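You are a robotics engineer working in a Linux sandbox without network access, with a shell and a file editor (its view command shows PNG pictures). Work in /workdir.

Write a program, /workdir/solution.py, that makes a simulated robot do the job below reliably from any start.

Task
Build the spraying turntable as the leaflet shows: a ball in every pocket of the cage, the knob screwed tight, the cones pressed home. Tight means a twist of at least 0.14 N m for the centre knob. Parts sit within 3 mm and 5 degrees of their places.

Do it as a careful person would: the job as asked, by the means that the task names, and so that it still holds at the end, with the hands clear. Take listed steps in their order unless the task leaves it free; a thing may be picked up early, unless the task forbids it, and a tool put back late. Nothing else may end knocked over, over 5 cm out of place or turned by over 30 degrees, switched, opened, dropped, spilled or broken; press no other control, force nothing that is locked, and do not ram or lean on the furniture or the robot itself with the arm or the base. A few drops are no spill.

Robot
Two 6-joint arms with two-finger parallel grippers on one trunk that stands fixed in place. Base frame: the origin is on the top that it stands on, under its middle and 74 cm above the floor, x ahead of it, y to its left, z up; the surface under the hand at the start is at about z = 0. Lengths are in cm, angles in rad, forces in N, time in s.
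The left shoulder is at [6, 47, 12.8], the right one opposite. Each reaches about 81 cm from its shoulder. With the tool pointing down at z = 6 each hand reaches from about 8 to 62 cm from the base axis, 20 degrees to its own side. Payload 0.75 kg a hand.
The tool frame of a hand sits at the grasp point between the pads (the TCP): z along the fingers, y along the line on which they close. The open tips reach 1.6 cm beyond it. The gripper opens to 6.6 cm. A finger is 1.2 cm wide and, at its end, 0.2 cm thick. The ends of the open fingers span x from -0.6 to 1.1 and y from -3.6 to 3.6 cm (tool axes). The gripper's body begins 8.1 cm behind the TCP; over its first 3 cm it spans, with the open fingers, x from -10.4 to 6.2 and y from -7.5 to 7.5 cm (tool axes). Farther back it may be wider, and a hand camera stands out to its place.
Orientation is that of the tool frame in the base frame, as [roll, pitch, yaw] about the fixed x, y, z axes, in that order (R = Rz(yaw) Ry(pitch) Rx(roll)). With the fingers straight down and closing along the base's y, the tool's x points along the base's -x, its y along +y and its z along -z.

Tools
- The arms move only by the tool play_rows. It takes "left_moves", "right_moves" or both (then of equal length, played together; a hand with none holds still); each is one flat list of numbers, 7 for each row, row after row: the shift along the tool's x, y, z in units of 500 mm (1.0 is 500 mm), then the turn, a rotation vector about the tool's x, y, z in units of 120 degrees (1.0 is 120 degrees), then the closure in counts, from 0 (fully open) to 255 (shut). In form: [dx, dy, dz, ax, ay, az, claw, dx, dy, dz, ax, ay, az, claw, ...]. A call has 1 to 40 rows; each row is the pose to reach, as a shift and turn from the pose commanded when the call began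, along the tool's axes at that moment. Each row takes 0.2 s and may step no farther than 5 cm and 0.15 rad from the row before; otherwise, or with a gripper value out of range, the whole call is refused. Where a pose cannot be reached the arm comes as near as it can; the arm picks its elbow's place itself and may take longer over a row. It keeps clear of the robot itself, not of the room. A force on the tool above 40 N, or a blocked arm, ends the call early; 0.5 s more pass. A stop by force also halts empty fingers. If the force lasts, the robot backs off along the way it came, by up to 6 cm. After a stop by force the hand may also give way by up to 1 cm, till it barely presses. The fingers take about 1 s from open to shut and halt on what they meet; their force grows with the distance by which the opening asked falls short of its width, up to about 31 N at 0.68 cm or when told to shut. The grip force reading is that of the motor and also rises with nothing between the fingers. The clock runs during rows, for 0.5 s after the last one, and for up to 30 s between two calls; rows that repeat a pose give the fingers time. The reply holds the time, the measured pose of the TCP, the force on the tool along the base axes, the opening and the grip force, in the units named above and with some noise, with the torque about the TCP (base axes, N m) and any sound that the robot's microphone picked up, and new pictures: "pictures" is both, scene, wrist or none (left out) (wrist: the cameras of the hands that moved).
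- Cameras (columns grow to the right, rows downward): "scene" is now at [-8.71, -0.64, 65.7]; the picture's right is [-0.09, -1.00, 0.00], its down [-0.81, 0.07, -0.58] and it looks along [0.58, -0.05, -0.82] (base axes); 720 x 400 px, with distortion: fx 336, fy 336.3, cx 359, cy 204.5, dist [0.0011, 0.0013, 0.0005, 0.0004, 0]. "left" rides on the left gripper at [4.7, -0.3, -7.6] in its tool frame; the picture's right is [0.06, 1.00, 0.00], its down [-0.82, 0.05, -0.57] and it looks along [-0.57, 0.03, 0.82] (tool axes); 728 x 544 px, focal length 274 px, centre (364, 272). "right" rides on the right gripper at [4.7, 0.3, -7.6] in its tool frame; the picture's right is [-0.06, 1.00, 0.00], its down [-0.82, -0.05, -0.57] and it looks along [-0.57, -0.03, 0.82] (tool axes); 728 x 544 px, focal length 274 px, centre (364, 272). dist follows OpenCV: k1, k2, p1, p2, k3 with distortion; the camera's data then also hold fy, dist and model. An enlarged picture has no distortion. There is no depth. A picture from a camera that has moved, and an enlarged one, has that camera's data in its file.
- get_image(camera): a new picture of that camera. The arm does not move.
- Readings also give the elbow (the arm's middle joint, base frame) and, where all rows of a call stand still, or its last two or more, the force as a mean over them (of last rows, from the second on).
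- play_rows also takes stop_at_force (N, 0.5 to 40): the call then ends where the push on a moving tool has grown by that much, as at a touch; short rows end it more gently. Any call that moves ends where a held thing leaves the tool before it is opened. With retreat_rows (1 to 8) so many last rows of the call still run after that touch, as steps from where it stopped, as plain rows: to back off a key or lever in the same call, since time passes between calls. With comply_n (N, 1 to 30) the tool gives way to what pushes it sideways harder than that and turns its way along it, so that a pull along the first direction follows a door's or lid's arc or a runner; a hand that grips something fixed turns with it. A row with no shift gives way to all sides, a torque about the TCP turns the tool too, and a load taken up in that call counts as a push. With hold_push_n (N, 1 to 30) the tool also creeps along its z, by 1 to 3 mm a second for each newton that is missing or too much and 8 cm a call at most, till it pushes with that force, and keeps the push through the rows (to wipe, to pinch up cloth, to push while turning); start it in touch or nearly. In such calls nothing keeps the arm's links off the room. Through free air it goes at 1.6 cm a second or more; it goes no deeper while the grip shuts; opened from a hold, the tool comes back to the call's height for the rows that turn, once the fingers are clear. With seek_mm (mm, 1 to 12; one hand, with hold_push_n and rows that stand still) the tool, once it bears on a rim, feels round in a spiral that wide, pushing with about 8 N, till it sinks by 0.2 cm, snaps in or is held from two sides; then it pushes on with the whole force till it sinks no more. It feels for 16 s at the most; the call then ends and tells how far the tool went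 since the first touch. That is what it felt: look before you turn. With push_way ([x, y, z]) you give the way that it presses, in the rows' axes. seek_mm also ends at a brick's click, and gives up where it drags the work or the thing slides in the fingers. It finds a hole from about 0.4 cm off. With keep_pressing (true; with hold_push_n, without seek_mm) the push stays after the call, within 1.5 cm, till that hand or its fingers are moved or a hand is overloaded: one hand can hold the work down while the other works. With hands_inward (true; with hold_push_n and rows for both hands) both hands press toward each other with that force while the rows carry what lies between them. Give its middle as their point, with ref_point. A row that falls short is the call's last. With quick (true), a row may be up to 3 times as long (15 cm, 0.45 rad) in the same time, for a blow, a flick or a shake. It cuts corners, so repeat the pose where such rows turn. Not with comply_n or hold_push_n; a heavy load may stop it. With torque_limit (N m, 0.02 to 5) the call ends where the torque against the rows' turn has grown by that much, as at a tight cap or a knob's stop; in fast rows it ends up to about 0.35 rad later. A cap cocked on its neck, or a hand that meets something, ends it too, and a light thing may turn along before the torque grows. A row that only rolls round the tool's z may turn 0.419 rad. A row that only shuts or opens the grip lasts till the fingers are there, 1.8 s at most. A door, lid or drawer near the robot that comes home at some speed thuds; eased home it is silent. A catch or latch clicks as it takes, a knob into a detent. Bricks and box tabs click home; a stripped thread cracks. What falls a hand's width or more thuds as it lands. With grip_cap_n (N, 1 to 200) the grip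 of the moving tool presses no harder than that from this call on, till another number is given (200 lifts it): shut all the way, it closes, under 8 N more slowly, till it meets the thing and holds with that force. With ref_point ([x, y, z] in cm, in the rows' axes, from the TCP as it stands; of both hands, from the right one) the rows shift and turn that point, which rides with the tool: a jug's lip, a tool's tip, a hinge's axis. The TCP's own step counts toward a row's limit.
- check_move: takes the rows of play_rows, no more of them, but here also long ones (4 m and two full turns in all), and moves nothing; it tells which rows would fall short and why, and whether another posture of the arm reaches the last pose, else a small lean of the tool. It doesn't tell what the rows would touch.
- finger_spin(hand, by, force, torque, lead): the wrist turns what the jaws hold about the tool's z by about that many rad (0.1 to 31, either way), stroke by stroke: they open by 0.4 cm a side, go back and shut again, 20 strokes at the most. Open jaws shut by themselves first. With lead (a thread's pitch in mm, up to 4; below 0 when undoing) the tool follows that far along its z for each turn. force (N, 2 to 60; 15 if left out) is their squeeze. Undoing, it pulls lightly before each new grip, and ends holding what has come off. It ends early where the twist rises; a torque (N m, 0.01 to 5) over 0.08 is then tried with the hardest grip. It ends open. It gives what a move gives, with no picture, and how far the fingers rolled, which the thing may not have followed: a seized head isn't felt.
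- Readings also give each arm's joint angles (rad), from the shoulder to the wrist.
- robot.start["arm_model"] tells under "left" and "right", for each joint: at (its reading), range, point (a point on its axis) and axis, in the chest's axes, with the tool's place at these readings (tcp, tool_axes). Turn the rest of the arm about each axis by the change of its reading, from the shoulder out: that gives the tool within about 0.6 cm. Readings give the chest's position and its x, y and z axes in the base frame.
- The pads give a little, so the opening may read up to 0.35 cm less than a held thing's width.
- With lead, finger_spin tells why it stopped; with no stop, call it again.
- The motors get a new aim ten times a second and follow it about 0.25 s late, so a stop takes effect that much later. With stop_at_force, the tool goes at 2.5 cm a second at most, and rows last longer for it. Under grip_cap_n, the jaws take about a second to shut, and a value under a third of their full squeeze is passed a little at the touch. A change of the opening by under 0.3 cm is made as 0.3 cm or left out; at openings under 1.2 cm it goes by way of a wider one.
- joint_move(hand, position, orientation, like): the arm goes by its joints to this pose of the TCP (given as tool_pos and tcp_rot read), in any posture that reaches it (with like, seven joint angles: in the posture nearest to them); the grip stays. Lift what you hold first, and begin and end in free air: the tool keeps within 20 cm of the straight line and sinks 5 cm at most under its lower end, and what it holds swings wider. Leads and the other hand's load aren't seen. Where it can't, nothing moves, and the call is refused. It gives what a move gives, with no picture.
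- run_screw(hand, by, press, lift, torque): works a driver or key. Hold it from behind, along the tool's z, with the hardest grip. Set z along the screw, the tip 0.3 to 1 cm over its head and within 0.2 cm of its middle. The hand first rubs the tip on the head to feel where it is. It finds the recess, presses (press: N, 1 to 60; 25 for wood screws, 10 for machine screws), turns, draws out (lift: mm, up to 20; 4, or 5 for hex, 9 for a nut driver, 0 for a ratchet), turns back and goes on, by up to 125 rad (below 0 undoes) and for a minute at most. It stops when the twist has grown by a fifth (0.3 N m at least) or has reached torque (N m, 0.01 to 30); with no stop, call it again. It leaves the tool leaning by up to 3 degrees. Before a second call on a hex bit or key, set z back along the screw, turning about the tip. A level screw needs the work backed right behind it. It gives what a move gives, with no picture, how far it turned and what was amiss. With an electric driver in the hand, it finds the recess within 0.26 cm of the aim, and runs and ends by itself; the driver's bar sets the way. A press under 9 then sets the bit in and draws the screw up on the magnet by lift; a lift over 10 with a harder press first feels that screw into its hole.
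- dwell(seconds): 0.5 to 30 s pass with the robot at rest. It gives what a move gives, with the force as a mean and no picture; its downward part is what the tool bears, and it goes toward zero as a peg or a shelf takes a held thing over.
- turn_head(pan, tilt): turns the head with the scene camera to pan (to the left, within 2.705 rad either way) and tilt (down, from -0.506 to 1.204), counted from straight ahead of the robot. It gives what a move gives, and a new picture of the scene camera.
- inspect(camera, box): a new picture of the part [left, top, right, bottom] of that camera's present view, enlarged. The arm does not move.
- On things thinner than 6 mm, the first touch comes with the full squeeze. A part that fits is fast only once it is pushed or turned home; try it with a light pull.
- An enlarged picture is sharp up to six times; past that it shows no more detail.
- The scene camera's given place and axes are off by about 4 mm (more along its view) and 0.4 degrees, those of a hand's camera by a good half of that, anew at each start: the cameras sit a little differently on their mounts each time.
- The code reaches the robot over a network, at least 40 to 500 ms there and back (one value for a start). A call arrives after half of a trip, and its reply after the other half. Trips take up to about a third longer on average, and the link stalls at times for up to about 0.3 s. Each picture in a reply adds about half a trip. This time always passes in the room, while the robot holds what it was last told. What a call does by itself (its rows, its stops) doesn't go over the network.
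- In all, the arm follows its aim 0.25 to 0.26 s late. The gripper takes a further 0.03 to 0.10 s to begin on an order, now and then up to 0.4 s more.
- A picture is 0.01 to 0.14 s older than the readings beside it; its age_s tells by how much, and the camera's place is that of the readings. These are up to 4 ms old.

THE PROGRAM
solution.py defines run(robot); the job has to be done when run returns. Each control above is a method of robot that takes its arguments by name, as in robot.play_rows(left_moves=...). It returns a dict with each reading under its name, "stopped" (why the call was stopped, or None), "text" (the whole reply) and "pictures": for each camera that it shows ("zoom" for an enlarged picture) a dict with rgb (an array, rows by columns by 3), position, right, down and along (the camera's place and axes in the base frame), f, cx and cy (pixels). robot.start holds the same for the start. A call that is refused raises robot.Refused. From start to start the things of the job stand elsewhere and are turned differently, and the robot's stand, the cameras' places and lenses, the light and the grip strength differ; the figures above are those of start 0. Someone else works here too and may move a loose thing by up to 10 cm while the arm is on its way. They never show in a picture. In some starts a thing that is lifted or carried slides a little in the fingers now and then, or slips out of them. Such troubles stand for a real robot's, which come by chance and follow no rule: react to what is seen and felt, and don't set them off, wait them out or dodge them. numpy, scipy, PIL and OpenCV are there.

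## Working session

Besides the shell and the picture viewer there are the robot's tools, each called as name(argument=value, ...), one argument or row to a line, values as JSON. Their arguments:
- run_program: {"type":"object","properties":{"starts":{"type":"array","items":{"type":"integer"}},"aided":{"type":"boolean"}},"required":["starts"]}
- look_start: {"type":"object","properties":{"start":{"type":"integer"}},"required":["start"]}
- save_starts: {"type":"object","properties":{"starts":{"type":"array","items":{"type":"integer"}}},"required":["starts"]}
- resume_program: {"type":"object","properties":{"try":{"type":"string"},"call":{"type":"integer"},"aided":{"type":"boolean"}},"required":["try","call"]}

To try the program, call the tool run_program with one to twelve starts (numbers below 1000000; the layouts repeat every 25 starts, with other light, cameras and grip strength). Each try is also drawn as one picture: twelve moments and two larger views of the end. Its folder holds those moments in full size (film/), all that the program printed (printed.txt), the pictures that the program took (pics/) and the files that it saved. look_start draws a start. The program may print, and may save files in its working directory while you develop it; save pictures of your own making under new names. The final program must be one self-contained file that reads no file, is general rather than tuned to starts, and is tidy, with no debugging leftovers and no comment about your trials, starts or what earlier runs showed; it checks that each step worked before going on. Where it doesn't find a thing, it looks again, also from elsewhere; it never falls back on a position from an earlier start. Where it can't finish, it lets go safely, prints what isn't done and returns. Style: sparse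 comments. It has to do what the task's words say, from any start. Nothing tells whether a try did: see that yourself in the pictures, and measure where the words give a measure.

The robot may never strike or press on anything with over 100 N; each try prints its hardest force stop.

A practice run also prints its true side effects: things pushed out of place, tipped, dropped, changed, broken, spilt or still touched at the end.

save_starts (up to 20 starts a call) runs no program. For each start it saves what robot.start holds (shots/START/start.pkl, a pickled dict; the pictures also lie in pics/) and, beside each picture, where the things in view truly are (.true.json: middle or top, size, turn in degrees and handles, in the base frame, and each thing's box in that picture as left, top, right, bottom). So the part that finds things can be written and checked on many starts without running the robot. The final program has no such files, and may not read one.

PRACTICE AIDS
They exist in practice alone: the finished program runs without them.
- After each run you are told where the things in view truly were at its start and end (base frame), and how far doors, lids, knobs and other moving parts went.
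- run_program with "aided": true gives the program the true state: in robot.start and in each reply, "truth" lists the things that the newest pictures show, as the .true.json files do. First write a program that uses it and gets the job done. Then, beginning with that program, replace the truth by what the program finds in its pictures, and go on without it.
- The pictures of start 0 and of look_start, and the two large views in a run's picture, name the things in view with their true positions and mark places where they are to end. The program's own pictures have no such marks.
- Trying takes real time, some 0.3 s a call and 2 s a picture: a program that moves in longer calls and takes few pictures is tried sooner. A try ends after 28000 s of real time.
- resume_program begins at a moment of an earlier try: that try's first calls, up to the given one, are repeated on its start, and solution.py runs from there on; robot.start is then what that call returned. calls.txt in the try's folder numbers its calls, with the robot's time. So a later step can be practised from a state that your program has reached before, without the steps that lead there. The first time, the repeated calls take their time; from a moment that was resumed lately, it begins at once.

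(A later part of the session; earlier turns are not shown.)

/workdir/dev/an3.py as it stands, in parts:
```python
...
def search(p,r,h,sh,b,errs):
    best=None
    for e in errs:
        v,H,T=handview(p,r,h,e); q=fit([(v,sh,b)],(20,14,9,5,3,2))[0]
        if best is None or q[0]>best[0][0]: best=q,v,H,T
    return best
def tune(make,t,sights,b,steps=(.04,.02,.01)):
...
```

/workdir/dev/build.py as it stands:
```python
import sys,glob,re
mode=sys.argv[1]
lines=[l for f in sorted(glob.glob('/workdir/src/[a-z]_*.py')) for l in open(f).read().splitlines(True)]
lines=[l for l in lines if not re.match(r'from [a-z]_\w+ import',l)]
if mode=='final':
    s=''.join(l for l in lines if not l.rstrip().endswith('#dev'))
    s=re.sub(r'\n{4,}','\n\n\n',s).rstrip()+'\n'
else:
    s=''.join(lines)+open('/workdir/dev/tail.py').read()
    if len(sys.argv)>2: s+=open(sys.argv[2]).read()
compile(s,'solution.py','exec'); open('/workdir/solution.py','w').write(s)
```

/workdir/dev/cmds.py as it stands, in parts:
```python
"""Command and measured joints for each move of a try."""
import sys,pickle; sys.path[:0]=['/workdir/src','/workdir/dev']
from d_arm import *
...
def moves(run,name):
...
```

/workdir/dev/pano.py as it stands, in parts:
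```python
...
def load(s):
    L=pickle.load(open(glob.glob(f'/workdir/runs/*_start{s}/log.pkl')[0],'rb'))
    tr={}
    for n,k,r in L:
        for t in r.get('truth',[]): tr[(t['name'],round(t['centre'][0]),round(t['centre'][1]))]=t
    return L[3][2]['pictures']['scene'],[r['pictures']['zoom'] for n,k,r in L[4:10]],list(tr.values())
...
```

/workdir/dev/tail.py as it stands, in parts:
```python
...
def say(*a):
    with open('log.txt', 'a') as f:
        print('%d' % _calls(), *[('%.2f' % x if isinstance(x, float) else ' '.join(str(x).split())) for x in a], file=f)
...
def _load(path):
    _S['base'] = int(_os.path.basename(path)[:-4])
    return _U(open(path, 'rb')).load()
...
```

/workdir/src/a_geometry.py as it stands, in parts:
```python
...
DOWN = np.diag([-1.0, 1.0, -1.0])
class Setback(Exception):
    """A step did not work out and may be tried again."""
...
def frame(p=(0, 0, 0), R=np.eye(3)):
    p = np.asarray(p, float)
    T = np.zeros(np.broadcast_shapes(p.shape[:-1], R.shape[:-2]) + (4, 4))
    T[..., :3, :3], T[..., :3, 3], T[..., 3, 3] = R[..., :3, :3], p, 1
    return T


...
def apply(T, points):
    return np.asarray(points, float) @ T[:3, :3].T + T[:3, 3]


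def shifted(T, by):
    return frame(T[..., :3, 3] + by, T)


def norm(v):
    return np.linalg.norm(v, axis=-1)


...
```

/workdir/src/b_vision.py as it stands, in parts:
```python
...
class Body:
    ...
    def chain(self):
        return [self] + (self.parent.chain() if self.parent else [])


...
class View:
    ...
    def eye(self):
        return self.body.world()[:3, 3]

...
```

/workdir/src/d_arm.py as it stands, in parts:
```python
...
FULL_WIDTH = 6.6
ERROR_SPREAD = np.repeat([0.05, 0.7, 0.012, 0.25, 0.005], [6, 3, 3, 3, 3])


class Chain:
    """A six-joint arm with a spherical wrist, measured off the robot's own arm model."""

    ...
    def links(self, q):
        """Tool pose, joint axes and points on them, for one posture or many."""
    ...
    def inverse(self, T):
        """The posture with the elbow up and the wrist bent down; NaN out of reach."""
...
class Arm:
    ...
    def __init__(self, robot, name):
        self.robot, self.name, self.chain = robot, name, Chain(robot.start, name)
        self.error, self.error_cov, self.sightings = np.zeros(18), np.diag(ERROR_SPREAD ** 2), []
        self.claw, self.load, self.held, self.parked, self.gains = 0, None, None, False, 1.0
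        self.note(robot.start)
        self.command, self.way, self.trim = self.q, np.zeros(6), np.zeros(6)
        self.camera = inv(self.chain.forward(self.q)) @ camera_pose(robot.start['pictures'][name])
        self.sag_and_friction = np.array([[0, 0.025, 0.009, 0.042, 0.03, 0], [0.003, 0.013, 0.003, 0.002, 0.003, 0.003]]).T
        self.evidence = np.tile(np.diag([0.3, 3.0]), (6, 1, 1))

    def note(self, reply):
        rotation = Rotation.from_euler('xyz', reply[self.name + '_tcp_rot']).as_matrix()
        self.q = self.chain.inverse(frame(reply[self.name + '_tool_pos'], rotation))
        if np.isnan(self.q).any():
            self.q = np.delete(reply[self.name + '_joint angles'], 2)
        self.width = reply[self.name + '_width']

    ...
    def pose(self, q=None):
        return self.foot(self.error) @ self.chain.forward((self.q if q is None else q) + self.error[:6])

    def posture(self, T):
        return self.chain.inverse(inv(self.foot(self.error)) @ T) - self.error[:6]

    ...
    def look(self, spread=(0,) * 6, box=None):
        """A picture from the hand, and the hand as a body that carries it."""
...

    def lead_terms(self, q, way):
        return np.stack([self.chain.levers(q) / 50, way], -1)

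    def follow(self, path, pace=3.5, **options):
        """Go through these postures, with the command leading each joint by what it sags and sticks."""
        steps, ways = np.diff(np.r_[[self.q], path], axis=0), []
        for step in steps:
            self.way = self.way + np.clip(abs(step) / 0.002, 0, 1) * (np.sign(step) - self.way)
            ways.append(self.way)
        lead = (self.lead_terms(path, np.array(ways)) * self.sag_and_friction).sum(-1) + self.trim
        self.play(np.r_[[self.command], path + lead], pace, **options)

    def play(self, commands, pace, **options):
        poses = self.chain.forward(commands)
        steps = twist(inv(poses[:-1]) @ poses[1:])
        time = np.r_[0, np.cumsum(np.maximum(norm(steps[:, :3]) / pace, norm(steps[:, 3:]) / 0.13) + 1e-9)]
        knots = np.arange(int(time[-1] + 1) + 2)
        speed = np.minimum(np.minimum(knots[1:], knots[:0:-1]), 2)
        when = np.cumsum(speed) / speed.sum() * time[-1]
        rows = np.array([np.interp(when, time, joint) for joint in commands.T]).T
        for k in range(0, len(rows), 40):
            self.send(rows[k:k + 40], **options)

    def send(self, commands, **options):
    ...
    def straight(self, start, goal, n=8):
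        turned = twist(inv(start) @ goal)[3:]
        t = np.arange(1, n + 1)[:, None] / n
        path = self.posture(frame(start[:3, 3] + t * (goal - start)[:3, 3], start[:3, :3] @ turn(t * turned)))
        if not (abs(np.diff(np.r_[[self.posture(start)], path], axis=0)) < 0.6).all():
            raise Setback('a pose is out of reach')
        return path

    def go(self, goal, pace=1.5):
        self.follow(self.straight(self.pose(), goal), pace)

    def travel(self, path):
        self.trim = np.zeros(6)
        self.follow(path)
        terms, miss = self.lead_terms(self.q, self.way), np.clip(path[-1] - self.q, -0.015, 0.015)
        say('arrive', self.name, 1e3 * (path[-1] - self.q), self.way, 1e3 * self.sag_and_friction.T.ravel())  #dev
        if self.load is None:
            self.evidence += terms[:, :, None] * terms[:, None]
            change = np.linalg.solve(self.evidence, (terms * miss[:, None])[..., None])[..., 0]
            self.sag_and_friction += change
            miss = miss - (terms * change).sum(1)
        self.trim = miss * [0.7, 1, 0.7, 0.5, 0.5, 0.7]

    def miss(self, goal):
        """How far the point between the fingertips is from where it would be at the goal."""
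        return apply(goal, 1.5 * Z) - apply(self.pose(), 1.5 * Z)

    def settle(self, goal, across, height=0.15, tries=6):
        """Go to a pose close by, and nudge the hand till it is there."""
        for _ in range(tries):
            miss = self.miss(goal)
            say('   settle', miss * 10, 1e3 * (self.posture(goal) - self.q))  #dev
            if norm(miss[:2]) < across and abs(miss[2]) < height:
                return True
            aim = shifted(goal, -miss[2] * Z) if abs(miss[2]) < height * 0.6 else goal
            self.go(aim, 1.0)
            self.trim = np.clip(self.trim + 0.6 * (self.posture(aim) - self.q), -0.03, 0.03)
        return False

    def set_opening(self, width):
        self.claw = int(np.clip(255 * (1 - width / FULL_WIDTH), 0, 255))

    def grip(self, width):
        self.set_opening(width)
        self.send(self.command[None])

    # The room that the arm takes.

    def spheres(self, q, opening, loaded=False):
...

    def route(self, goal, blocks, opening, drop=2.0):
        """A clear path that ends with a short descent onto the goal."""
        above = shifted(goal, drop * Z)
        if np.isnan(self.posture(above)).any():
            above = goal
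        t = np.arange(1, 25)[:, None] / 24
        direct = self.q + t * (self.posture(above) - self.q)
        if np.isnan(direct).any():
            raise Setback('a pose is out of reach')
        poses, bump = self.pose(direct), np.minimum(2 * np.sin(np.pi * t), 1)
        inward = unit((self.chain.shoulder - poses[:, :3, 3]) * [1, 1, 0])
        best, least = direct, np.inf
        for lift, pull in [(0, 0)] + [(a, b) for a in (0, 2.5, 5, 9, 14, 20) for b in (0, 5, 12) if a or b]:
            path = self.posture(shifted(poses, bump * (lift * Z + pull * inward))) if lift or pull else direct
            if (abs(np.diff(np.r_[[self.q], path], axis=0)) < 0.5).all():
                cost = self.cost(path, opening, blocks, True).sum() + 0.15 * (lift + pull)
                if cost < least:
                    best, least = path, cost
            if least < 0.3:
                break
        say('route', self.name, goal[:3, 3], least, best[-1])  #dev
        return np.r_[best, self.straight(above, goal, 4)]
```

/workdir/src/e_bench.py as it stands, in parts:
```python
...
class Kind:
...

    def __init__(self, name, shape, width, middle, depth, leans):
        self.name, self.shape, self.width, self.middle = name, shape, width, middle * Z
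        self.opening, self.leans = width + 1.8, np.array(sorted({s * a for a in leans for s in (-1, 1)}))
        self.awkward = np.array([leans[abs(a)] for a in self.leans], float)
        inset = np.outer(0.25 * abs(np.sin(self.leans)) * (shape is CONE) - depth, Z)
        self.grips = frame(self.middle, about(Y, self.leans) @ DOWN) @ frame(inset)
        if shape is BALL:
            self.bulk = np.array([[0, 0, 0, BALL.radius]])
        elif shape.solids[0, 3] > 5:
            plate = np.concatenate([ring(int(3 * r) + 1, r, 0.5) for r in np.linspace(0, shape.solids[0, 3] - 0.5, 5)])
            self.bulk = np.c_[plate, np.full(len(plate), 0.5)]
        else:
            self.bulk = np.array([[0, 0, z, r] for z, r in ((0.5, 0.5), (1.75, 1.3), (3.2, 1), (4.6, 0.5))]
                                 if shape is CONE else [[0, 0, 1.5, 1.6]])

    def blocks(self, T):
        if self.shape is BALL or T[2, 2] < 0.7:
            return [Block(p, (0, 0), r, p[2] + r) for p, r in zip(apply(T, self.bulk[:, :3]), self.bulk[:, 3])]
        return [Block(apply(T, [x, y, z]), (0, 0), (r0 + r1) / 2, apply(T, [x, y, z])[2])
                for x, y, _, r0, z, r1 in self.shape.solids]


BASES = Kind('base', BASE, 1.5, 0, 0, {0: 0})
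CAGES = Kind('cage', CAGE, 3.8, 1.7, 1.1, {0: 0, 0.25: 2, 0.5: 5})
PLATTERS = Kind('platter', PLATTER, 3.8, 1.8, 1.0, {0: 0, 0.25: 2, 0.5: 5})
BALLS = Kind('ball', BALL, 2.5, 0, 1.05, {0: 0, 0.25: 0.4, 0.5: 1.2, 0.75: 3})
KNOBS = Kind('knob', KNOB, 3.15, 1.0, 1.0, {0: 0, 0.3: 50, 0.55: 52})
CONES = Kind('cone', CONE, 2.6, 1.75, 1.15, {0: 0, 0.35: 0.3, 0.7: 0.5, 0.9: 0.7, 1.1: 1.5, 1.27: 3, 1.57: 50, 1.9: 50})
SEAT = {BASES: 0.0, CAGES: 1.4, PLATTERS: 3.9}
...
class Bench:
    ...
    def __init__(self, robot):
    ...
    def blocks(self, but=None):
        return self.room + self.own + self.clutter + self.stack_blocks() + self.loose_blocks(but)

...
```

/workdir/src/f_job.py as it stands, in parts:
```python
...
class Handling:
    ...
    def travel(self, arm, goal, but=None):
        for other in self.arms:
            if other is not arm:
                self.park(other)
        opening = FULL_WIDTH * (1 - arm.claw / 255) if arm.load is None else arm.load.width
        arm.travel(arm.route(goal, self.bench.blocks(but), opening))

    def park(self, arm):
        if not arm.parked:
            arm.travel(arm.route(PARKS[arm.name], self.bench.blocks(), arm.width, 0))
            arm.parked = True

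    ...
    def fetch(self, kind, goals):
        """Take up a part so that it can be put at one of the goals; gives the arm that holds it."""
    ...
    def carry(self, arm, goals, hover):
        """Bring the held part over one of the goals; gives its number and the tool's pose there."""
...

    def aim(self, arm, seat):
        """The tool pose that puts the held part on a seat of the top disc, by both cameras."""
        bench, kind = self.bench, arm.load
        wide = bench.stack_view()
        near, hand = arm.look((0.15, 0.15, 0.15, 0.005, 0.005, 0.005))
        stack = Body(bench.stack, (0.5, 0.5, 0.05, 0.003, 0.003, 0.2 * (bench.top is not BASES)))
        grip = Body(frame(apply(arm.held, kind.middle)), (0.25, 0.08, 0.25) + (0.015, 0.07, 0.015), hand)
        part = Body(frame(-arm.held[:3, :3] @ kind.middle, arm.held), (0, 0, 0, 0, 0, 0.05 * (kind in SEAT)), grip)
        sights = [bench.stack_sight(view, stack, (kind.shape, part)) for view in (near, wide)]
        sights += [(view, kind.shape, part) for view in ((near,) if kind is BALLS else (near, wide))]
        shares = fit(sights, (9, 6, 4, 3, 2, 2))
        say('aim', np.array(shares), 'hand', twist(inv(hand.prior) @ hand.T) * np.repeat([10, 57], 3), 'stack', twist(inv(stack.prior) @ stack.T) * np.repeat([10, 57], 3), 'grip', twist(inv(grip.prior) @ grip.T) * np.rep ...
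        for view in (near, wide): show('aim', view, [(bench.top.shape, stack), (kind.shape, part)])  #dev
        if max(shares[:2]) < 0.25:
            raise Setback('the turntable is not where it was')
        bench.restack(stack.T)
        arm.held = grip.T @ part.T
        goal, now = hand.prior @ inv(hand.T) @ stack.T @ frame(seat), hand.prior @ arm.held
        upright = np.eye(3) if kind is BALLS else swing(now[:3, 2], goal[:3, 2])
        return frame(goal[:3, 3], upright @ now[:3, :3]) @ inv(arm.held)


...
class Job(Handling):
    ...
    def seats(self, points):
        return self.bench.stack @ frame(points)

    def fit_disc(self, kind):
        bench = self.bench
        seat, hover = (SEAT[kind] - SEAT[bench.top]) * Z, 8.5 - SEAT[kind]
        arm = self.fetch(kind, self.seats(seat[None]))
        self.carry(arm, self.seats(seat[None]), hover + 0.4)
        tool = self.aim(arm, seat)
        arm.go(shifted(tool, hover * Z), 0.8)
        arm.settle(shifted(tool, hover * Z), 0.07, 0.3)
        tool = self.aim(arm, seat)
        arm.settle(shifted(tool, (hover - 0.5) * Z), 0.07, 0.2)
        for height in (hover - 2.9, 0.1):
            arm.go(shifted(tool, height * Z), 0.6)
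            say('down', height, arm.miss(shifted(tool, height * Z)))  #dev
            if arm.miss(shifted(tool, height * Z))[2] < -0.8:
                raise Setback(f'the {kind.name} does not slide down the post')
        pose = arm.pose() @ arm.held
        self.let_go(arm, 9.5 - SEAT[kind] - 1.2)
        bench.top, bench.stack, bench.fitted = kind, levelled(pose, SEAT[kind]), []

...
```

```bash
cd /workdir && python3 - <<'EOF'
import pickle
A=pickle.load(open('runs/011_start3/log.pkl','rb')); B=pickle.load(open('runs/012_start3/log.pkl','rb'))
import os; os.makedirs('/tmp/j',exist_ok=True); pickle.dump(A[:41]+B[1:],open('/tmp/j/log.pkl','wb'))
EOF
python3 dev/cmds.py /tmp/j left 47 130 | awk '{$1=$1};1' | sed 's/dc \[.*\] dq/dq/' | cut -c1-100
```

```text
47 5 dq [ 4.4 -62.4 -42.2 -3.9 116.8 14.3] lead [ -2.7 -27.9 -15.1 2.5 7.4 -5.2]
48 12 dq [ 231.9 680.4 -999.0 -3.2 703.0 -958.7] lead [ 1.6 -19.5 12.1 -0.7 -15.5 -0.9]
49 1 dq [ -0.9 0.8 2.0 1.7 -1.3 -0.8] lead [ 2.5 -20.3 10.1 -2.4 -14.2 -0.1]
50 1 dq [ 0.0 0.5 -0.3 -0.3 0.7 -0.1] lead [ 2.5 -20.8 10.4 -2.1 -15.0 -0.0]
51 1 dq [ 0.2 -0.5 1.6 -0.0 -1.1 0.1] lead [ 2.3 -20.3 8.8 -2.1 -13.9 -0.1]
52 1 dq [ -0.1 -0.8 2.1 -0.0 -1.3 -0.2] lead [ 2.4 -19.5 6.8 -2.1 -10.1 0.1]
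53 1 dq [ 0.5 -2.1 11.8 -0.8 -7.0 1.6] lead [ 1.9 -17.5 -5.1 -1.3 -0.5 -1.5]
54 1 dq [ -0.3 2.7 -1.1 0.9 3.0 -0.3] lead [ 2.1 -20.2 -4.0 -2.1 -1.0 -1.2]
55 1 dq [ 0.7 0.2 4.8 -1.3 3.9 0.1] lead [ 1.4 -20.3 -8.8 -0.8 -2.5 -1.4]
56 1 dq [ -0.2 0.6 -2.0 0.0 1.5 -0.0] lead [ 1.6 -20.9 -6.8 -0.8 -1.4 -1.3]
57 1 dq [ -0.5 -1.5 7.5 -0.1 -5.9 -1.0] lead [ 2.1 -19.4 -14.2 -0.7 7.0 -0.3]
58 1 dq [ -0.1 0.8 -7.9 1.0 15.6 0.6] lead [ 2.2 -20.2 -6.3 -1.7 -6.1 -0.9]
59 1 dq [ 0.7 -1.6 3.0 -2.2 -5.1 0.3] lead [ 1.5 -18.6 -9.3 0.5 1.5 -1.2]
60 1 dq [ -0.4 0.5 8.5 0.3 -6.8 -1.1] lead [ 1.9 -19.1 -17.9 0.1 10.8 -0.1]
61 1 dq [ 0.0 0.0 0.0 0.0 0.0 0.0] lead [ 1.9 -19.1 -17.9 0.1 8.3 -0.1]
62 1 dq [ 0.0 0.0 0.0 0.0 0.0 0.0] lead [ 1.9 -19.1 -17.9 0.1 5.8 -0.1]
63 1 dq [ 0.1 0.9 -3.3 0.0 2.4 0.3] lead [ 1.8 -20.0 -14.5 0.1 0.9 -0.4]
64 1 dq [ 0.4 0.1 -14.5 -0.1 7.2 -0.4] lead [ 1.4 -20.1 -0.1 0.1 -8.8 0.1]
65 1 dq [ 0.6 -1.2 11.5 -1.5 -12.9 1.6] lead [ 0.8 -18.9 -11.6 1.6 1.6 -1.5]
66 1 dq [ 0.0 -0.1 0.5 -0.0 -0.4 -0.0] lead [ 0.8 -18.8 -12.0 1.6 -0.5 -1.5]
67 1 dq [ -0.1 -1.5 0.7 0.5 -1.1 0.0] lead [ 0.9 -17.3 -12.7 1.1 -1.9 -1.5]
68 1 dq [ -0.0 2.7 -13.8 -0.6 5.9 -1.2] lead [ 1.0 -20.1 1.1 1.7 -10.2 -0.3]
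69 1 dq [ -0.4 0.6 0.2 0.7 -3.7 -0.3] lead [ 1.3 -20.7 0.9 1.0 -9.0 0.0]
70 1 dq [ 0.9 -0.8 15.6 -0.9 -11.9 -0.3] lead [ 0.4 -19.8 -12.2 1.9 2.9 0.4]
71 1 dq [ -0.1 1.6 -0.5 -0.5 0.7 1.8] lead [ 0.5 -21.4 -9.3 2.4 2.2 -1.4]
72 1 dq [ -0.5 -1.0 2.4 4.3 -2.1 -2.0] lead [ 1.0 -20.4 -9.2 -2.0 4.3 0.7]
73 1 dq [ 0.4 -1.3 4.4 -0.8 -0.2 0.0] lead [ 0.6 -19.0 -11.1 -1.2 4.5 0.7]
74 1 dq [ 0.1 1.1 -1.9 -3.9 3.7 1.7] lead [ 0.5 -20.2 -6.7 2.7 0.8 -1.0]
75 1 dq [ 0.5 1.2 9.1 1.1 -2.8 -0.2] lead [ 0.0 -21.4 -13.4 1.6 3.6 -0.8]
76 1 dq [ 0.1 -0.5 -0.6 2.4 3.7 0.5] lead [ -0.1 -20.9 -10.3 -0.8 -0.1 -1.3]
77 1 dq [ -0.1 0.7 -0.7 -0.0 -0.1 -0.1] lead [ -0.1 -21.6 -7.1 -0.8 -0.1 -1.2]
78 1 dq [ 0.5 -1.9 12.1 -0.9 -7.4 -0.5] lead [ -0.5 -19.8 -16.7 0.0 7.3 -0.8]
79 1 dq [ -0.3 -0.2 0.4 -0.0 -0.2 -0.3] lead [ -0.3 -19.5 -14.6 0.1 7.5 -0.5]
80 1 dq [ 0.0 0.1 -0.4 0.0 0.4 0.0] lead [ -0.3 -19.6 -16.7 0.1 7.1 -0.5]
81 1 dq [ 0.0 0.0 0.0 0.0 0.0 0.0] lead [ -0.3 -19.6 -19.2 0.1 7.1 -0.5]
82 1 dq [ -0.0 0.0 -8.4 0.1 8.4 0.6] lead [ -0.2 -19.6 -13.3 -0.0 -1.3 -1.2]
83 1 dq [ -0.1 -0.4 0.1 -0.0 0.3 -0.1] lead [ -0.1 -19.2 -15.9 -0.0 -1.6 -1.1]
84 1 dq [ 0.2 -1.6 0.4 -0.2 -2.0 0.3] lead [ -0.3 -17.6 -18.8 0.2 0.4 -1.4]
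85 1 dq [ -0.1 1.3 -6.7 0.0 1.5 -1.7] lead [ -0.2 -18.9 -14.5 0.1 -1.1 0.3]
86 1 dq [ 0.3 -0.1 -2.5 0.0 2.6 0.5] lead [ -0.5 -18.8 -14.6 0.1 -3.7 -0.2]
87 1 dq [ -0.3 -1.7 3.1 0.0 -5.4 -0.4] lead [ -0.2 -17.0 -20.1 0.1 1.7 0.2]
88 1 dq [ -0.3 0.6 -13.1 0.2 4.2 0.7] lead [ 0.1 -17.7 -9.6 -0.1 -2.4 -0.5]
89 1 dq [ -0.2 0.3 -0.6 -0.0 0.3 -0.1] lead [ 0.3 -18.0 -11.5 -0.1 -2.7 -0.4]
90 1 dq [ 0.0 1.4 -2.6 0.0 1.2 0.1] lead [ 0.2 -15.5 -8.8 -0.1 -3.9 -0.5]
91 1 dq [ 0.6 3.8 -3.0 -0.5 1.0 0.4] lead [ -0.3 -15.3 -5.9 0.4 -4.9 -0.9]
92 1 dq [ 0.3 0.1 1.4 -0.9 -5.9 0.0] lead [ -0.6 -11.4 -7.3 1.3 1.0 -1.0]
93 1 dq [ -0.2 6.7 1.3 -0.9 3.2 -1.0] lead [ -0.4 -14.1 -8.6 2.3 -2.2 0.0]
94 1 dq [ -0.4 2.0 1.5 1.6 -2.0 -0.5] lead [ 0.1 -12.1 -10.1 0.6 -0.2 0.5]
95 1 dq [ 0.0 0.6 2.8 -0.0 -3.5 -0.2] lead [ 0.0 -8.8 -12.9 0.6 3.2 0.7]
96 1 dq [ 0.6 4.1 -4.9 -1.6 -0.9 2.5] lead [ -0.6 -8.8 -8.0 2.2 4.1 -1.7]
97 1 dq [ -0.1 8.0 -0.1 2.7 5.3 -0.4] lead [ -0.5 -12.8 -7.9 -0.5 -1.2 -1.3]
98 1 dq [ -0.3 0.9 2.1 0.7 -1.7 -0.4] lead [ -0.2 -9.7 -9.9 -1.2 0.6 -0.9]
99 1 dq [ 0.2 -0.1 7.6 -0.1 -7.5 -0.4] lead [ -0.4 -5.6 -17.5 -1.1 8.0 -0.5]
100 1 dq [ -0.1 4.7 0.9 -2.0 2.0 1.2] lead [ -0.3 -6.3 -18.4 0.9 6.0 -1.7]
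101 1 dq [ 0.4 2.5 -1.9 -0.2 0.3 0.3] lead [ -0.7 -4.8 -16.5 1.1 5.7 -2.0]
102 1 dq [ 0.2 0.9 -0.6 -0.5 1.6 0.1] lead [ -0.9 -9.7 -15.9 1.6 4.0 -2.0]
103 1 dq [ 0.2 1.5 -4.8 -0.6 5.3 -1.6] lead [ -1.1 -15.3 -11.1 2.2 -1.3 -0.4]
104 1 dq [ -0.2 0.1 -2.2 0.0 2.1 -0.1] lead [ -0.8 -19.3 -9.0 2.2 -3.4 -0.3]
105 1 dq [ -0.2 0.3 -0.6 -0.0 0.3 -0.1] lead [ -0.7 -23.7 -8.4 2.2 -3.7 -0.2]
106 1 dq [ -0.2 -0.8 1.5 0.7 -3.5 -0.2] lead [ -0.4 -26.8 -9.9 1.5 -0.1 -0.0]
107 1 dq [ -0.2 -0.1 -1.8 -0.2 2.9 -0.1] lead [ -0.3 -30.7 -8.1 1.7 -3.0 0.1]
108 1 dq [ -0.1 0.6 -14.4 1.4 8.8 1.1] lead [ -0.1 -35.3 6.3 0.3 -11.8 -1.1]
109 1 dq [ 0.1 0.7 -2.0 0.0 1.3 0.2] lead [ -0.2 -40.1 8.3 0.3 -13.1 -1.3]
110 1 dq [ -0.1 -1.5 13.1 0.4 -13.5 -1.0] lead [ -0.1 -42.6 -4.8 -0.1 0.4 -0.3]
111 1 dq [ 0.7 -2.8 4.1 -1.9 -1.8 0.4] lead [ -0.8 -43.7 -9.0 1.8 2.2 -0.7]
112 1 dq [ -0.1 -1.1 -0.4 0.7 6.9 0.0] lead [ -0.7 -46.6 -8.6 1.1 -4.6 -0.7]
113 1 dq [ -0.4 -7.7 0.4 0.1 -1.0 0.3] lead [ -0.3 -42.9 -9.0 1.0 -3.7 -1.0]
114 1 dq [ 0.2 -2.5 -0.4 -1.6 -2.7 0.2] lead [ 1.5 -40.5 -8.6 2.6 -0.9 -1.2]
115 1 dq [ 2.3 1.7 -4.4 0.0 2.7 0.6] lead [ 1.2 -42.1 -4.1 2.6 -3.6 -1.8]
116 1 dq [ 1.8 -0.5 -0.1 0.1 0.5 1.8] lead [ 1.4 -41.6 -4.0 2.5 -4.1 -3.6]
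117 1 dq [ 1.7 -3.5 5.1 0.4 -3.4 -1.3] lead [ 1.7 -38.1 -9.2 2.1 -0.7 -2.3]
118 1 dq [ -0.0 1.9 -1.1 -0.0 -0.8 -0.1] lead [ 3.7 -40.0 -8.0 2.1 0.1 -2.1]
119 1 dq [ 2.3 -1.9 3.1 0.2 -2.0 -1.7] lead [ 3.4 -38.1 -11.1 1.9 2.1 -0.4]
120 1 dq [ -0.1 -1.1 1.4 0.2 -1.2 -0.1] lead [ 1.5 -37.0 -12.5 1.6 3.3 -0.3]
121 1 dq [ 0.0 0.1 -0.9 0.0 0.8 0.1] lead [ -0.5 -37.1 -11.6 1.6 2.6 -0.4]
122 1 dq [ 0.3 -0.4 -0.6 0.0 1.0 0.4] lead [ -2.8 -36.8 -11.0 1.6 1.6 -0.8]
123 1 dq [ -0.1 -0.3 -0.1 -0.0 0.5 -1.0] lead [ -4.7 -36.4 -10.9 1.7 1.1 0.3]
124 1 dq [ -4.8 1.0 -2.1 3.4 0.0 -1.3] lead [ -1.9 -37.5 -8.8 -1.7 1.1 1.6]
125 1 dq [ -1.1 -0.1 -0.4 0.0 0.5 1.0] lead [ -2.8 -37.3 -8.4 -1.8 0.6 0.7]
```

```bash
cd /workdir && cat > dev/x1.py <<'EOF'
def _trial(robot):
    job=_load('/workdir/runs/011_start3/state/40.pkl'); seat=1.4*Z
    arm=job.arms[0]
    def series(tag,n,f):
        out=[]
        for _ in range(n):
            f(); out.append(1e3*(arm.command-arm.q))
        out=np.array(out); say(tag,'\n j1',out[:,1].round(1),'j2',out[:,2].round(1),'j4',out[:,4].round(1))
    for loaded in (0,1):
        if loaded: arm=job.fetch(CAGES,job.seats(seat[None])); job.carry(arm,job.seats(seat[None]),10)
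        else: job.travel(arm,frame([30,5,14],DOWN))
        for k in range(2):
            arm.send((arm.command+np.eye(6)[4]*(-1)**k*8e-3)[None])
            series('dwell',8,lambda:arm.note(robot.dwell(seconds=0.5)))
            arm.send((arm.command+np.eye(6)[2]*(-1)**k*12e-3)[None])
            series('rows',8,lambda:arm.send(arm.command[None]))
        arm.send((arm.command+np.eye(6)[4]*8e-3)[None])
        series('look',5,lambda:arm.look())
EOF
python3 dev/build.py dev dev/x1.py
```

```text
(no output)
```

resume_program(
  try="runs/011_start3",
  call=40,
)

```text
start 3: the program ran to its end; ended at 162 s after 93 calls; force stops 0; side effects: tt cage is still touched; picture: runs/013_start3/film.png
truly, at the start (base frame, cm): ball cage middle [27.5, 22.7, 1.2], turned 68.0 degrees; turntable platter middle [22.8, -30.2, 1.4], turned -95.0 degrees; steel ball middle [47.1, 28.1, 2.2], turned 157.0 degrees; steel ball middle [53.9, 25.1, 1.3], turned -22.0 degrees; steel ball middle [33.1, 37.5, 1.3], turned 42.0 degrees; steel ball middle [45.4, 13.4, 2.5], turned -149.0 degrees; steel ball middle [43.4, 37.8, 1.3], turned -36.0 degrees; steel ball middle [50.9, 37.7, 1.3], turned 59.0 degrees; steel ball middle [63.0, 30.2, 1.3], turned 140.0 degrees; steel ball middle [49.1, 2.7, 1.3], turned 34.0 degrees; centre knob middle [46.1, -12.3, 0.9], turned -90.0 degrees; paint cone middle [41.6, -23.5, 1.3], turned -120.0 degrees; paint cone middle [40.0, -31.5, 1.3], turned -145.0 degrees; paint cone middle [55.3, -26.2, 1.3], turned 72.0 degrees; paint cone middle [65.1, -32.2, 1.1], turned -91.0 degrees; turntable base middle [32.0, -1.0, 3.8], turned -90.0 degrees
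truly, at the end (base frame, cm): ball cage middle [31.9, -1.0, 12.8], turned 0.0 degrees; turntable platter middle [22.8, -30.2, 1.4], turned -95.0 degrees; steel ball middle [33.1, 37.5, 1.3], turned 42.0 degrees; steel ball middle [45.4, 13.4, 2.5], turned -149.0 degrees; steel ball middle [63.0, 30.2, 1.3], turned 140.0 degrees; steel ball middle [49.1, 2.7, 1.3], turned 34.0 degrees; centre knob middle [46.1, -12.3, 0.9], turned -90.0 degrees; paint cone middle [41.6, -23.5, 1.3], turned -120.0 degrees; paint cone middle [40.0, -31.5, 1.3], turned -145.0 degrees; paint cone middle [55.3, -26.2, 1.3], turned 72.0 degrees; paint cone middle [65.1, -32.2, 1.1], turned -91.0 degrees; turntable base middle [32.0, -1.0, 3.8], turned -90.0 degrees; ball board middle [45.3, 21.0, 0.6], turned -86.0 degrees; turntable leaflet middle [63.9, -1.0, 13.3], turned -90.0 degrees; cone block middle [48.0, -26.0, 0.8], turned -90.0 degrees
```

```bash
cd /workdir && grep -E "dwell|rows|look" runs/013_start3/log.txt | cut -c1-220
```

```text
51 dwell j1 [-4.3 -3.8 -3.6 -4.6 -4.1 -4.3 -4.6 -4.6] j2 [ -9.2 -10.6 -11.4 -10.1 -11.2 -11.2 -10.7 -11. ] j4 [3. 3.9 4.4 2.4 3. 3.2 2.7 3. ]
60 rows j1 [-6.6 -6.7 -7.6 -7.3 -8.2 -7.3 -7.8 -7.5] j2 [-0.7 -1.8 -1. -1.8 -1.2 -2.3 -1.8 -2.9] j4 [-0.5 0.7 -0.8 -0.3 -1.2 -1. -1.8 -1. ]
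69 dwell j1 [-8.4 -8.1 -7.9 -9. -9.8 -9.6 -9.3 -9.1] j2 [-2.7 -4. -4.8 -3.8 -2.9 -3.9 -4.4 -5.5] j4 [-4.7 -3.7 -2.9 -4.6 -5.8 -5. -4.8 -4. ]
78 rows j1 [ -9.8 -10.2 -10.7 -10.2 -9.4 -9.9 -9.9 -10. ] j2 [-13.9 -12.8 -11.7 -12. -13. -11.9 -11.9 -11.1] j4 [-2.4 -3.1 -3.7 -2.7 -0.9 -1.5 -1.5 -2.3]
84 look j1 [-10.9 -10.9 -10.9 -10.8 -10.8] j2 [-10.4 -10.4 -10.1 -10.1 -10.2] j4 [4.5 4.5 4.2 4.3 4.3]
100 dwell j1 [-19.8 -19.3 -19.2 -18.8 -18.2 -20.4 -20. -20. ] j2 [ -9.2 -10.8 -11.2 -12.3 -13.4 -9.4 -10.5 -10.5] j4 [3.9 5. 5.4 6. 6.5 2.8 3.5 3.5]
109 rows j1 [-19.3 -18.4 -17.3 -17.3 -18.9 -18.8 -18.7 -18.4] j2 [ -7.2 -9.3 -11.9 -12.4 -9.5 -10. -10.5 -11.1] j4 [4. 5.2 6.7 7.1 3.9 4.3 4.7 5. ]
118 dwell j1 [-18.3 -18.4 -18.6 -18.8 -17.3 -16.9 -18.4 -18.4] j2 [-11.6 -11.1 -10.7 -10.3 -13.4 -14.4 -11.3 -11.3] j4 [-2.6 -3. -3.2 -3.5 0.1 0.8 -1. -1. ]
127 rows j1 [-21. -20.7 -18.8 -18.9 -20.6 -20. -18.5 -18.9] j2 [ -7.7 -7.9 -11. -10.5 -7. -7.9 -10.6 -9.5] j4 [-6.7 -6.5 -3.4 -3.8 -6.1 -5.3 -4.1 -4.8]
133 look j1 [-20.6 -20.6 -20.6 -20.6 -20.7] j2 [-10.4 -10.4 -10.4 -10.4 -10.3] j4 [4.6 4.6 4.6 4.5 4.4]
```

```bash
cd /workdir && cat > /tmp/t.py <<'EOF'
import sys; sys.path[:0]=['/workdir/src','/workdir/dev']
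from cmds import *
np.set_printoptions(formatter={'float':lambda x:'%.2f'%x})
ch,M=moves('/tmp/j','left'); M=[m for m in M if m['i']>=49]
print(ch.upper,ch.fore,ch.hand)
tau=[];lead=[];F=[]
for m in M:
    T,ax,pt=ch.links(m['q']); f=np.array(m['r']['left_ft_force']); mo=np.array(m['r']['left_moment'])
    tau.append(np.cross(ax,T[:3,3]-pt)@f/100+ax@mo); lead.append(m['path'][-1]-m['q']); F.append(f)
tau,lead=np.array(tau),np.array(lead)
for j in range(6):
    p=np.polyfit(lead[:,j],tau[:,j],1); print(j,p,np.corrcoef(lead[:,j],tau[:,j])[0,1].round(2),np.std(tau[:,j]).round(3),np.std(tau[:,j]-np.polyval(p,lead[:,j])).round(3))
import matplotlib; matplotlib.use('Agg'); import matplotlib.pyplot as plt
fig,ax=plt.subplots(3,1,figsize=(11,7))
for a,j in zip(ax,(1,2,4)):
    a.plot(-tau[:,j],'r.-'); b=a.twinx(); b.plot(lead[:,j]*1e3,'b.-')
fig.savefig('m1.png')
EOF
python3 /tmp/t.py
```

```text
30.58822158936345 29.995147940958713 19.972428495303223
0 [-58.24 -0.00] -0.26 0.313 0.302
1 [-5.09 0.86] -0.04 1.458 1.457
2 [-47.80 -0.05] -0.13 2.458 2.436
3 [3.40 -0.01] 0.05 0.098 0.098
4 [-81.79 -0.20] -0.22 1.974 1.923
5 [1.64 -0.00] 0.06 0.022 0.022Traceback (most recent call last):
  File "/tmp/t.py", line 13, in <module>
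    import matplotlib; matplotlib.use('Agg'); import matplotlib.pyplot as plt
    ^^^^^^^^^^^^^^^^^
ModuleNotFoundError: No module named 'matplotlib'
```

```bash
cd /workdir && cat > /tmp/t.py <<'EOF'
import sys; sys.path[:0]=['/workdir/src','/workdir/dev']
from cmds import *
A=pickle.load(open('runs/011_start3/log.pkl','rb')); B=pickle.load(open('runs/013_start3/log.pkl','rb'))
L=A[:41]+B[1:]; pickle.dump(L,open('/tmp/j/log.pkl','wb'))
ch,M=moves('/tmp/j','left'); name='left'
cmd={m['i']:m['path'][-1] for m in M}
for i,(n,k,r) in enumerate(L):
    if i in cmd: c=cmd[i]
    if 44<=i<=78 and i%2:
        q=ch.inverse(frame(r[name+'_tool_pos'],Rotation.from_euler('xyz',r[name+'_tcp_rot']).as_matrix()))
        T,ax,pt=ch.links(q); f=np.array(r['left_ft_force']); mo=np.array(r['left_moment'])
        print(i,n[:5],1e3*(c-q),10*(np.cross(ax,T[:3,3]-pt)@f/100+ax@mo),f)
EOF
python3 /tmp/t.py
```

```text
45 dwell [   1.2   -3.8  -10.6   -2.4    3.9    4.1] [  -0.9   -3.0    1.7   -0.9    1.7    0.3] [  -0.8    1.6    0.2]
47 dwell [   1.0   -4.6  -10.1   -1.3    2.4    3.8] [   3.5   -2.4    4.5    0.3    3.3    0.0] [  -2.1    2.1   -0.1]
49 dwell [   1.8   -4.3  -11.2   -1.3    3.2    4.8] [  -1.6    0.9   13.5   -0.8    8.9    0.2] [  -2.7    5.2   -0.9]
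51 dwell [   1.2   -4.6  -11.0    0.1    3.0    4.1] [  -2.7    0.2    9.8   -1.2    6.9    0.1] [  -1.7    4.0   -0.5]
53 play_ [   1.3   -6.6   -0.7   -0.3   -0.5    4.5] [  -0.2   -9.6   -1.8   -0.0    2.7   -0.2] [  -0.9    1.7    1.7]
55 play_ [   0.8   -7.6   -1.0    0.8   -0.8    4.1] [  -2.2   -5.5    1.5   -0.9    3.1   -0.2] [  -0.7    2.2    0.8]
57 play_ [   1.6   -8.2   -1.2   -0.9   -1.2    5.0] [   2.5   -7.7   -1.4    1.1    1.9    0.1] [  -1.3    1.1    1.3]
59 play_ [   1.3   -7.8   -1.8   -0.4   -1.8    4.7] [   1.6   -9.0   -1.5    1.1    2.6    0.3] [  -1.3    1.4    1.6]
61 play_ [   1.1   -8.3   -1.9   -0.2   -5.7    5.6] [  -1.0  -12.9  -11.1   -0.6   -0.7    0.1] [   1.1   -1.4    3.3]
63 dwell [   1.3   -8.1   -4.0   -0.3   -3.7    3.9] [  -2.0   -6.5   -8.8   -0.9   -2.3   -0.1] [   1.6   -1.8    1.9]
65 dwell [   0.8   -9.0   -3.8    0.7   -4.6    3.4] [  -1.5   -3.0   -4.2   -0.5   -0.5    0.4] [   0.9   -1.0    1.1]
67 dwell [   1.6   -9.6   -3.9   -1.0   -5.0    4.4] [   0.0   -4.2   -4.7   -0.0   -0.4    0.1] [   0.6   -1.0    1.3]
69 dwell [   1.8   -9.1   -5.5   -1.0   -4.0    4.7] [   2.7   -7.7   -6.8    1.0   -0.5    0.2] [   0.1   -1.3    2.0]
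71 play_ [   1.9   -9.8  -13.9   -1.3   -2.4    4.6] [   2.7    5.5   21.5    0.6   16.1   -0.2] [  -4.1    6.1   -1.0]
73 play_ [   2.1  -10.7  -11.7   -1.3   -3.7    4.6] [   1.2   10.7   25.8   -0.1   16.6   -0.2] [  -4.1    6.7   -2.2]
75 play_ [   1.7   -9.4  -13.0   -0.7   -0.9    4.2] [  -1.6    6.1   16.0   -0.9   11.4   -0.1] [  -2.1    4.4   -1.0]
77 play_ [   1.8   -9.9  -11.9   -0.7   -1.5    4.3] [   0.6    3.2   13.5    0.2   10.4    0.1] [  -2.4    3.9   -0.5]
```

```bash
cd /workdir && cat > dev/ed.py <<'EOF'
def sub(f,a,b):
    f='/workdir/src/'+f; s=open(f).read(); assert s.count(a)==1,(f,s.count(a),a); open(f,'w').write(s.replace(a,b))
def cut(f,a,b,new):
    """replace from the start of a up to the start of b"""
    f='/workdir/src/'+f; s=open(f).read(); assert s.count(a)==1,(f,s.count(a),a); i=s.index(a); j=s.index(b,i) if b else len(s); open(f,'w').write(s[:i]+new+s[j:])
EOF
python3 - <<'EOF'
import sys; sys.path.insert(0,'dev')
from ed import *
sub('d_arm.py',"""[6, 3, 3, 3, 3])
""","""[6, 3, 3, 3, 3])
FRICTION = np.array([0.003, 0.014, 0.003, 0.002, 0.002, 0.002])
PRESLIDE = np.array([0.002, 0.004, 0.008, 0.004, 0.008, 0.003])
GIVE = np.array([0, 1, 1, 0, 2, 0]) * 0.045
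""")
cut('d_arm.py',"        self.sag_and_friction = np.array","\n    def note","""        self.sag, self.evidence = np.array([0, 0.018, 0.008, 0.04, 0.028, 0]), np.full(6, 0.3)
""")
cut('d_arm.py',"    def lead_terms","    def play(","""    def follow(self, path, pace=3.5, **options):
        \"\"\"Go through these postures, with the command leading each joint by what it sags and sticks.\"\"\"
        ways = []
        for step in np.diff(np.r_[[self.q], path], axis=0):
            self.way = np.clip(self.way + 2 * step / PRESLIDE, -1, 1)
            ways.append(self.way)
        sag = self.sag + GIVE * (self.load.weight if self.load else 0)
        lead = sag * self.chain.levers(path) / 50 + FRICTION * ways + self.trim
        self.play(np.r_[[self.command], path + lead], pace, **options)

""")
cut('d_arm.py',"    def go(self","    def set_opening","""    def go(self, goal, pace=1.5):
        self.follow(self.straight(self.pose(), goal), pace)

    def correct(self, goal, gain=0.6):
        self.trim = np.clip(self.trim + gain * (self.posture(goal) - self.q), -0.035, 0.035)

    def travel(self, path):
        self.trim = np.zeros(6)
        self.follow(path)
        levers, miss = self.chain.levers(self.q) / 50, np.clip(path[-1] - self.q, -0.015, 0.015)
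        say('arrive', self.name, 1e3 * (path[-1] - self.q), self.way, 1e3 * self.sag, self.load and self.load.name, levers)  #dev
        if self.load is None:
            self.evidence += levers ** 2
            self.sag += levers * miss / self.evidence
        self.trim = 0.5 * miss

    def miss(self, goal):
        \"\"\"How far the held part, or else the point between the fingertips, is from where it would be at the goal.\"\"\"
        point = self.held[:3, 3] if self.load else 1.5 * Z
        return apply(goal, point) - apply(self.pose(), point)

    def settle(self, goal, across, height=0.15, tries=6):
        \"\"\"Go to a pose close by, and nudge the hand till it is there.\"\"\"
        for _ in range(tries):
            miss = self.miss(goal)
            if norm(miss[:2]) < across and abs(miss[2]) < height:
                return True
            aim = shifted(goal, -miss[2] * Z) if abs(miss[2]) < height * 0.6 else goal
            self.go(aim, 1.0)
            say('   settle', self.miss(goal) * 10, 1e3 * (self.posture(aim) - self.q))  #dev
            self.correct(aim)
        return False

    def enter(self, mouth, depth):
        \"\"\"Lower the held part in short steps, on a straight line, till it is that deep past the pose of first touch.\"\"\"
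        self.settle(shifted(mouth, 0.45 * Z), 0.07, 0.25)
        for sunk in np.arange(0.1, depth + 1.0, 0.3):
            self.go(shifted(mouth, -sunk * Z), 0.5)
            below = self.miss(mouth)[2]
            say('   enter', sunk, self.miss(mouth) * 10)  #dev
            if below > depth:
                return True
            self.correct(shifted(mouth, -below * Z))
        return False

""")
sub('d_arm.py',"""    def route(self, goal, blocks, opening, drop=2.0):
        \"\"\"A clear path that ends with a short descent onto the goal.\"\"\"
        above = shifted(goal, drop * Z)
        if np.isnan(self.posture(above)).any():
            above = goal
        t = np.arange(1, 25)[:, None] / 24
        direct = self.q + t * (self.posture(above) - self.q)""","""    def route(self, goal, blocks, opening):
        \"\"\"The straight way in the joints, bent upward and inward as far as it takes to be clear.\"\"\"
        t = np.arange(1, 25)[:, None] / 24
        direct = self.q + t * (self.posture(goal) - self.q)""")
sub('d_arm.py',"return np.r_[best, self.straight(above, goal, 4)]","return best")
sub('f_job.py',"self.bench.blocks(), arm.width, 0))","self.bench.blocks(), arm.width))")
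sub('e_bench.py',"def __init__(self, name, shape, width, middle, depth, leans):\n        self.name, self.shape, self.width, self.middle = name, shape, width, middle * Z","def __init__(self, name, shape, weight, width, middle, depth, leans):\n        self.name, self.shape, self.weight, self.width, self.middle = name, shape, weight, width, middle * Z")
for a,b in (("BASE, 1.5","BASE, 1, 1.5"),("CAGE, 3.8","CAGE, 0.18, 3.8"),("PLATTER, 3.8","PLATTER, 0.33, 3.8"),("BALL, 2.5","BALL, 0.06, 2.5"),("KNOB, 3.15","KNOB, 0.02, 3.15"),("CONE, 2.6","CONE, 0.02, 2.6")): sub('e_bench.py',a,b)
cut('f_job.py',"        self.carry(arm, self.seats(seat[None]), hover + 0.4)","        pose = arm.pose() @ arm.held","""        _, tool = self.carry(arm, self.seats(seat[None]), hover + 1.5)
        for _ in range(4):
            arm.settle(shifted(tool, hover * Z), 0.15, 0.3, 3)
            tool = self.aim(arm, seat)
            arm.settle(shifted(tool, hover * Z), 0.15, 0.3, 3)
            if arm.enter(shifted(tool, (6.7 - SEAT[kind]) * Z), 0.7):
                break
        else:
            raise Setback(f'the {kind.name} does not go over the post')
        self.slide_down(arm, tool)
""")
sub('f_job.py',"    def aim(self, arm, seat):","""    def slide_down(self, arm, tool):
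        for height in np.r_[np.arange(-arm.miss(tool)[2] - 1.1, 0.3, -1.1), -0.1, -0.4]:
            arm.go(shifted(tool, height * Z), 0.7)
            left = -arm.miss(tool)[2]
            say('   slide', height, arm.miss(tool) * 10)  #dev
            if left < 0.15:
                return
            arm.correct(shifted(tool, left * Z), 0.4)
        if left > 0.5:
            raise Setback(f'the {arm.load.name} does not slide down the post')

    def aim(self, arm, seat):""")
EOF
python3 dev/build.py dev
cat > dev/lg.sh <<'EOF'
#!/bin/bash
# usage: lg.sh run [from_call] [egrep -v pattern]
awk -v a=${2:-0} '$1>=a' /workdir/runs/$1*/log.txt | grep -vE "${3:-route|learn|calibrate}" | sed -e 's/  */ /g' -e 's/\[ /[/g' -e 's/ \]/]/g' | cut -c1-${W:-170}
EOF
chmod +x dev/lg.sh
```

```text
(no output)
```

run_program(
  starts=[3],
  aided=true,
)

```text
start 3: the program ran to its end; ended at 313 s after 215 calls; force stops 0; side effects: none; picture: runs/014_start3/film.png
truly, at the start (base frame, cm): ball cage middle [27.5, 22.7, 1.2], turned 68.0 degrees; turntable platter middle [22.8, -30.2, 1.4], turned -95.0 degrees; steel ball middle [47.1, 28.1, 2.2], turned 157.0 degrees; steel ball middle [53.9, 25.1, 1.3], turned -22.0 degrees; steel ball middle [33.1, 37.5, 1.3], turned 42.0 degrees; steel ball middle [45.4, 13.4, 2.5], turned -149.0 degrees; steel ball middle [43.4, 37.8, 1.3], turned -36.0 degrees; steel ball middle [50.9, 37.7, 1.3], turned 59.0 degrees; steel ball middle [63.0, 30.2, 1.3], turned 140.0 degrees; steel ball middle [49.1, 2.7, 1.3], turned 34.0 degrees; centre knob middle [46.1, -12.3, 0.9], turned -90.0 degrees; paint cone middle [41.6, -23.5, 1.3], turned -120.0 degrees; paint cone middle [40.0, -31.5, 1.3], turned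 -145.0 degrees; paint cone middle [55.3, -26.2, 1.3], turned 72.0 degrees; paint cone middle [65.1, -32.2, 1.1], turned -91.0 degrees; turntable base middle [32.0, -1.0, 3.8], turned -90.0 degrees
truly, at the end (base frame, cm): ball cage middle [32.0, -1.0, 2.6], turned -1.0 degrees; turntable platter middle [32.0, -1.0, 5.3], turned -151.0 degrees; steel ball middle [27.4, -5.4, 2.7], turned -4.0 degrees; steel ball middle [36.6, 3.6, 2.7], turned -165.0 degrees; steel ball middle [38.3, -1.2, 2.7], turned -1.0 degrees; steel ball middle [31.8, -7.4, 2.7], turned 64.0 degrees; steel ball middle [36.4, -5.7, 2.7], turned 6.0 degrees; centre knob middle [46.1, -12.3, 0.9], turned -90.0 degrees; paint cone middle [41.6, -23.5, 1.3], turned -120.0 degrees; paint cone middle [40.0, -31.5, 1.3], turned -145.0 degrees; paint cone middle [55.3, -26.2, 1.3], turned 72.0 degrees; paint cone middle [65.1, -32.2, 1.1], turned -91.0 degrees; copper knob middle [44.0, 53.3, 2.2], turned 90.0 degrees; copper knob middle [44.0, 57.8, 2.2], turned 90.0 degrees; black mini drawer middle [30.2, 56.6, 2.2], turned -95.0 degrees; copper knob middle [44.0, 62.3, 2.2], turned 90.0 degrees
```

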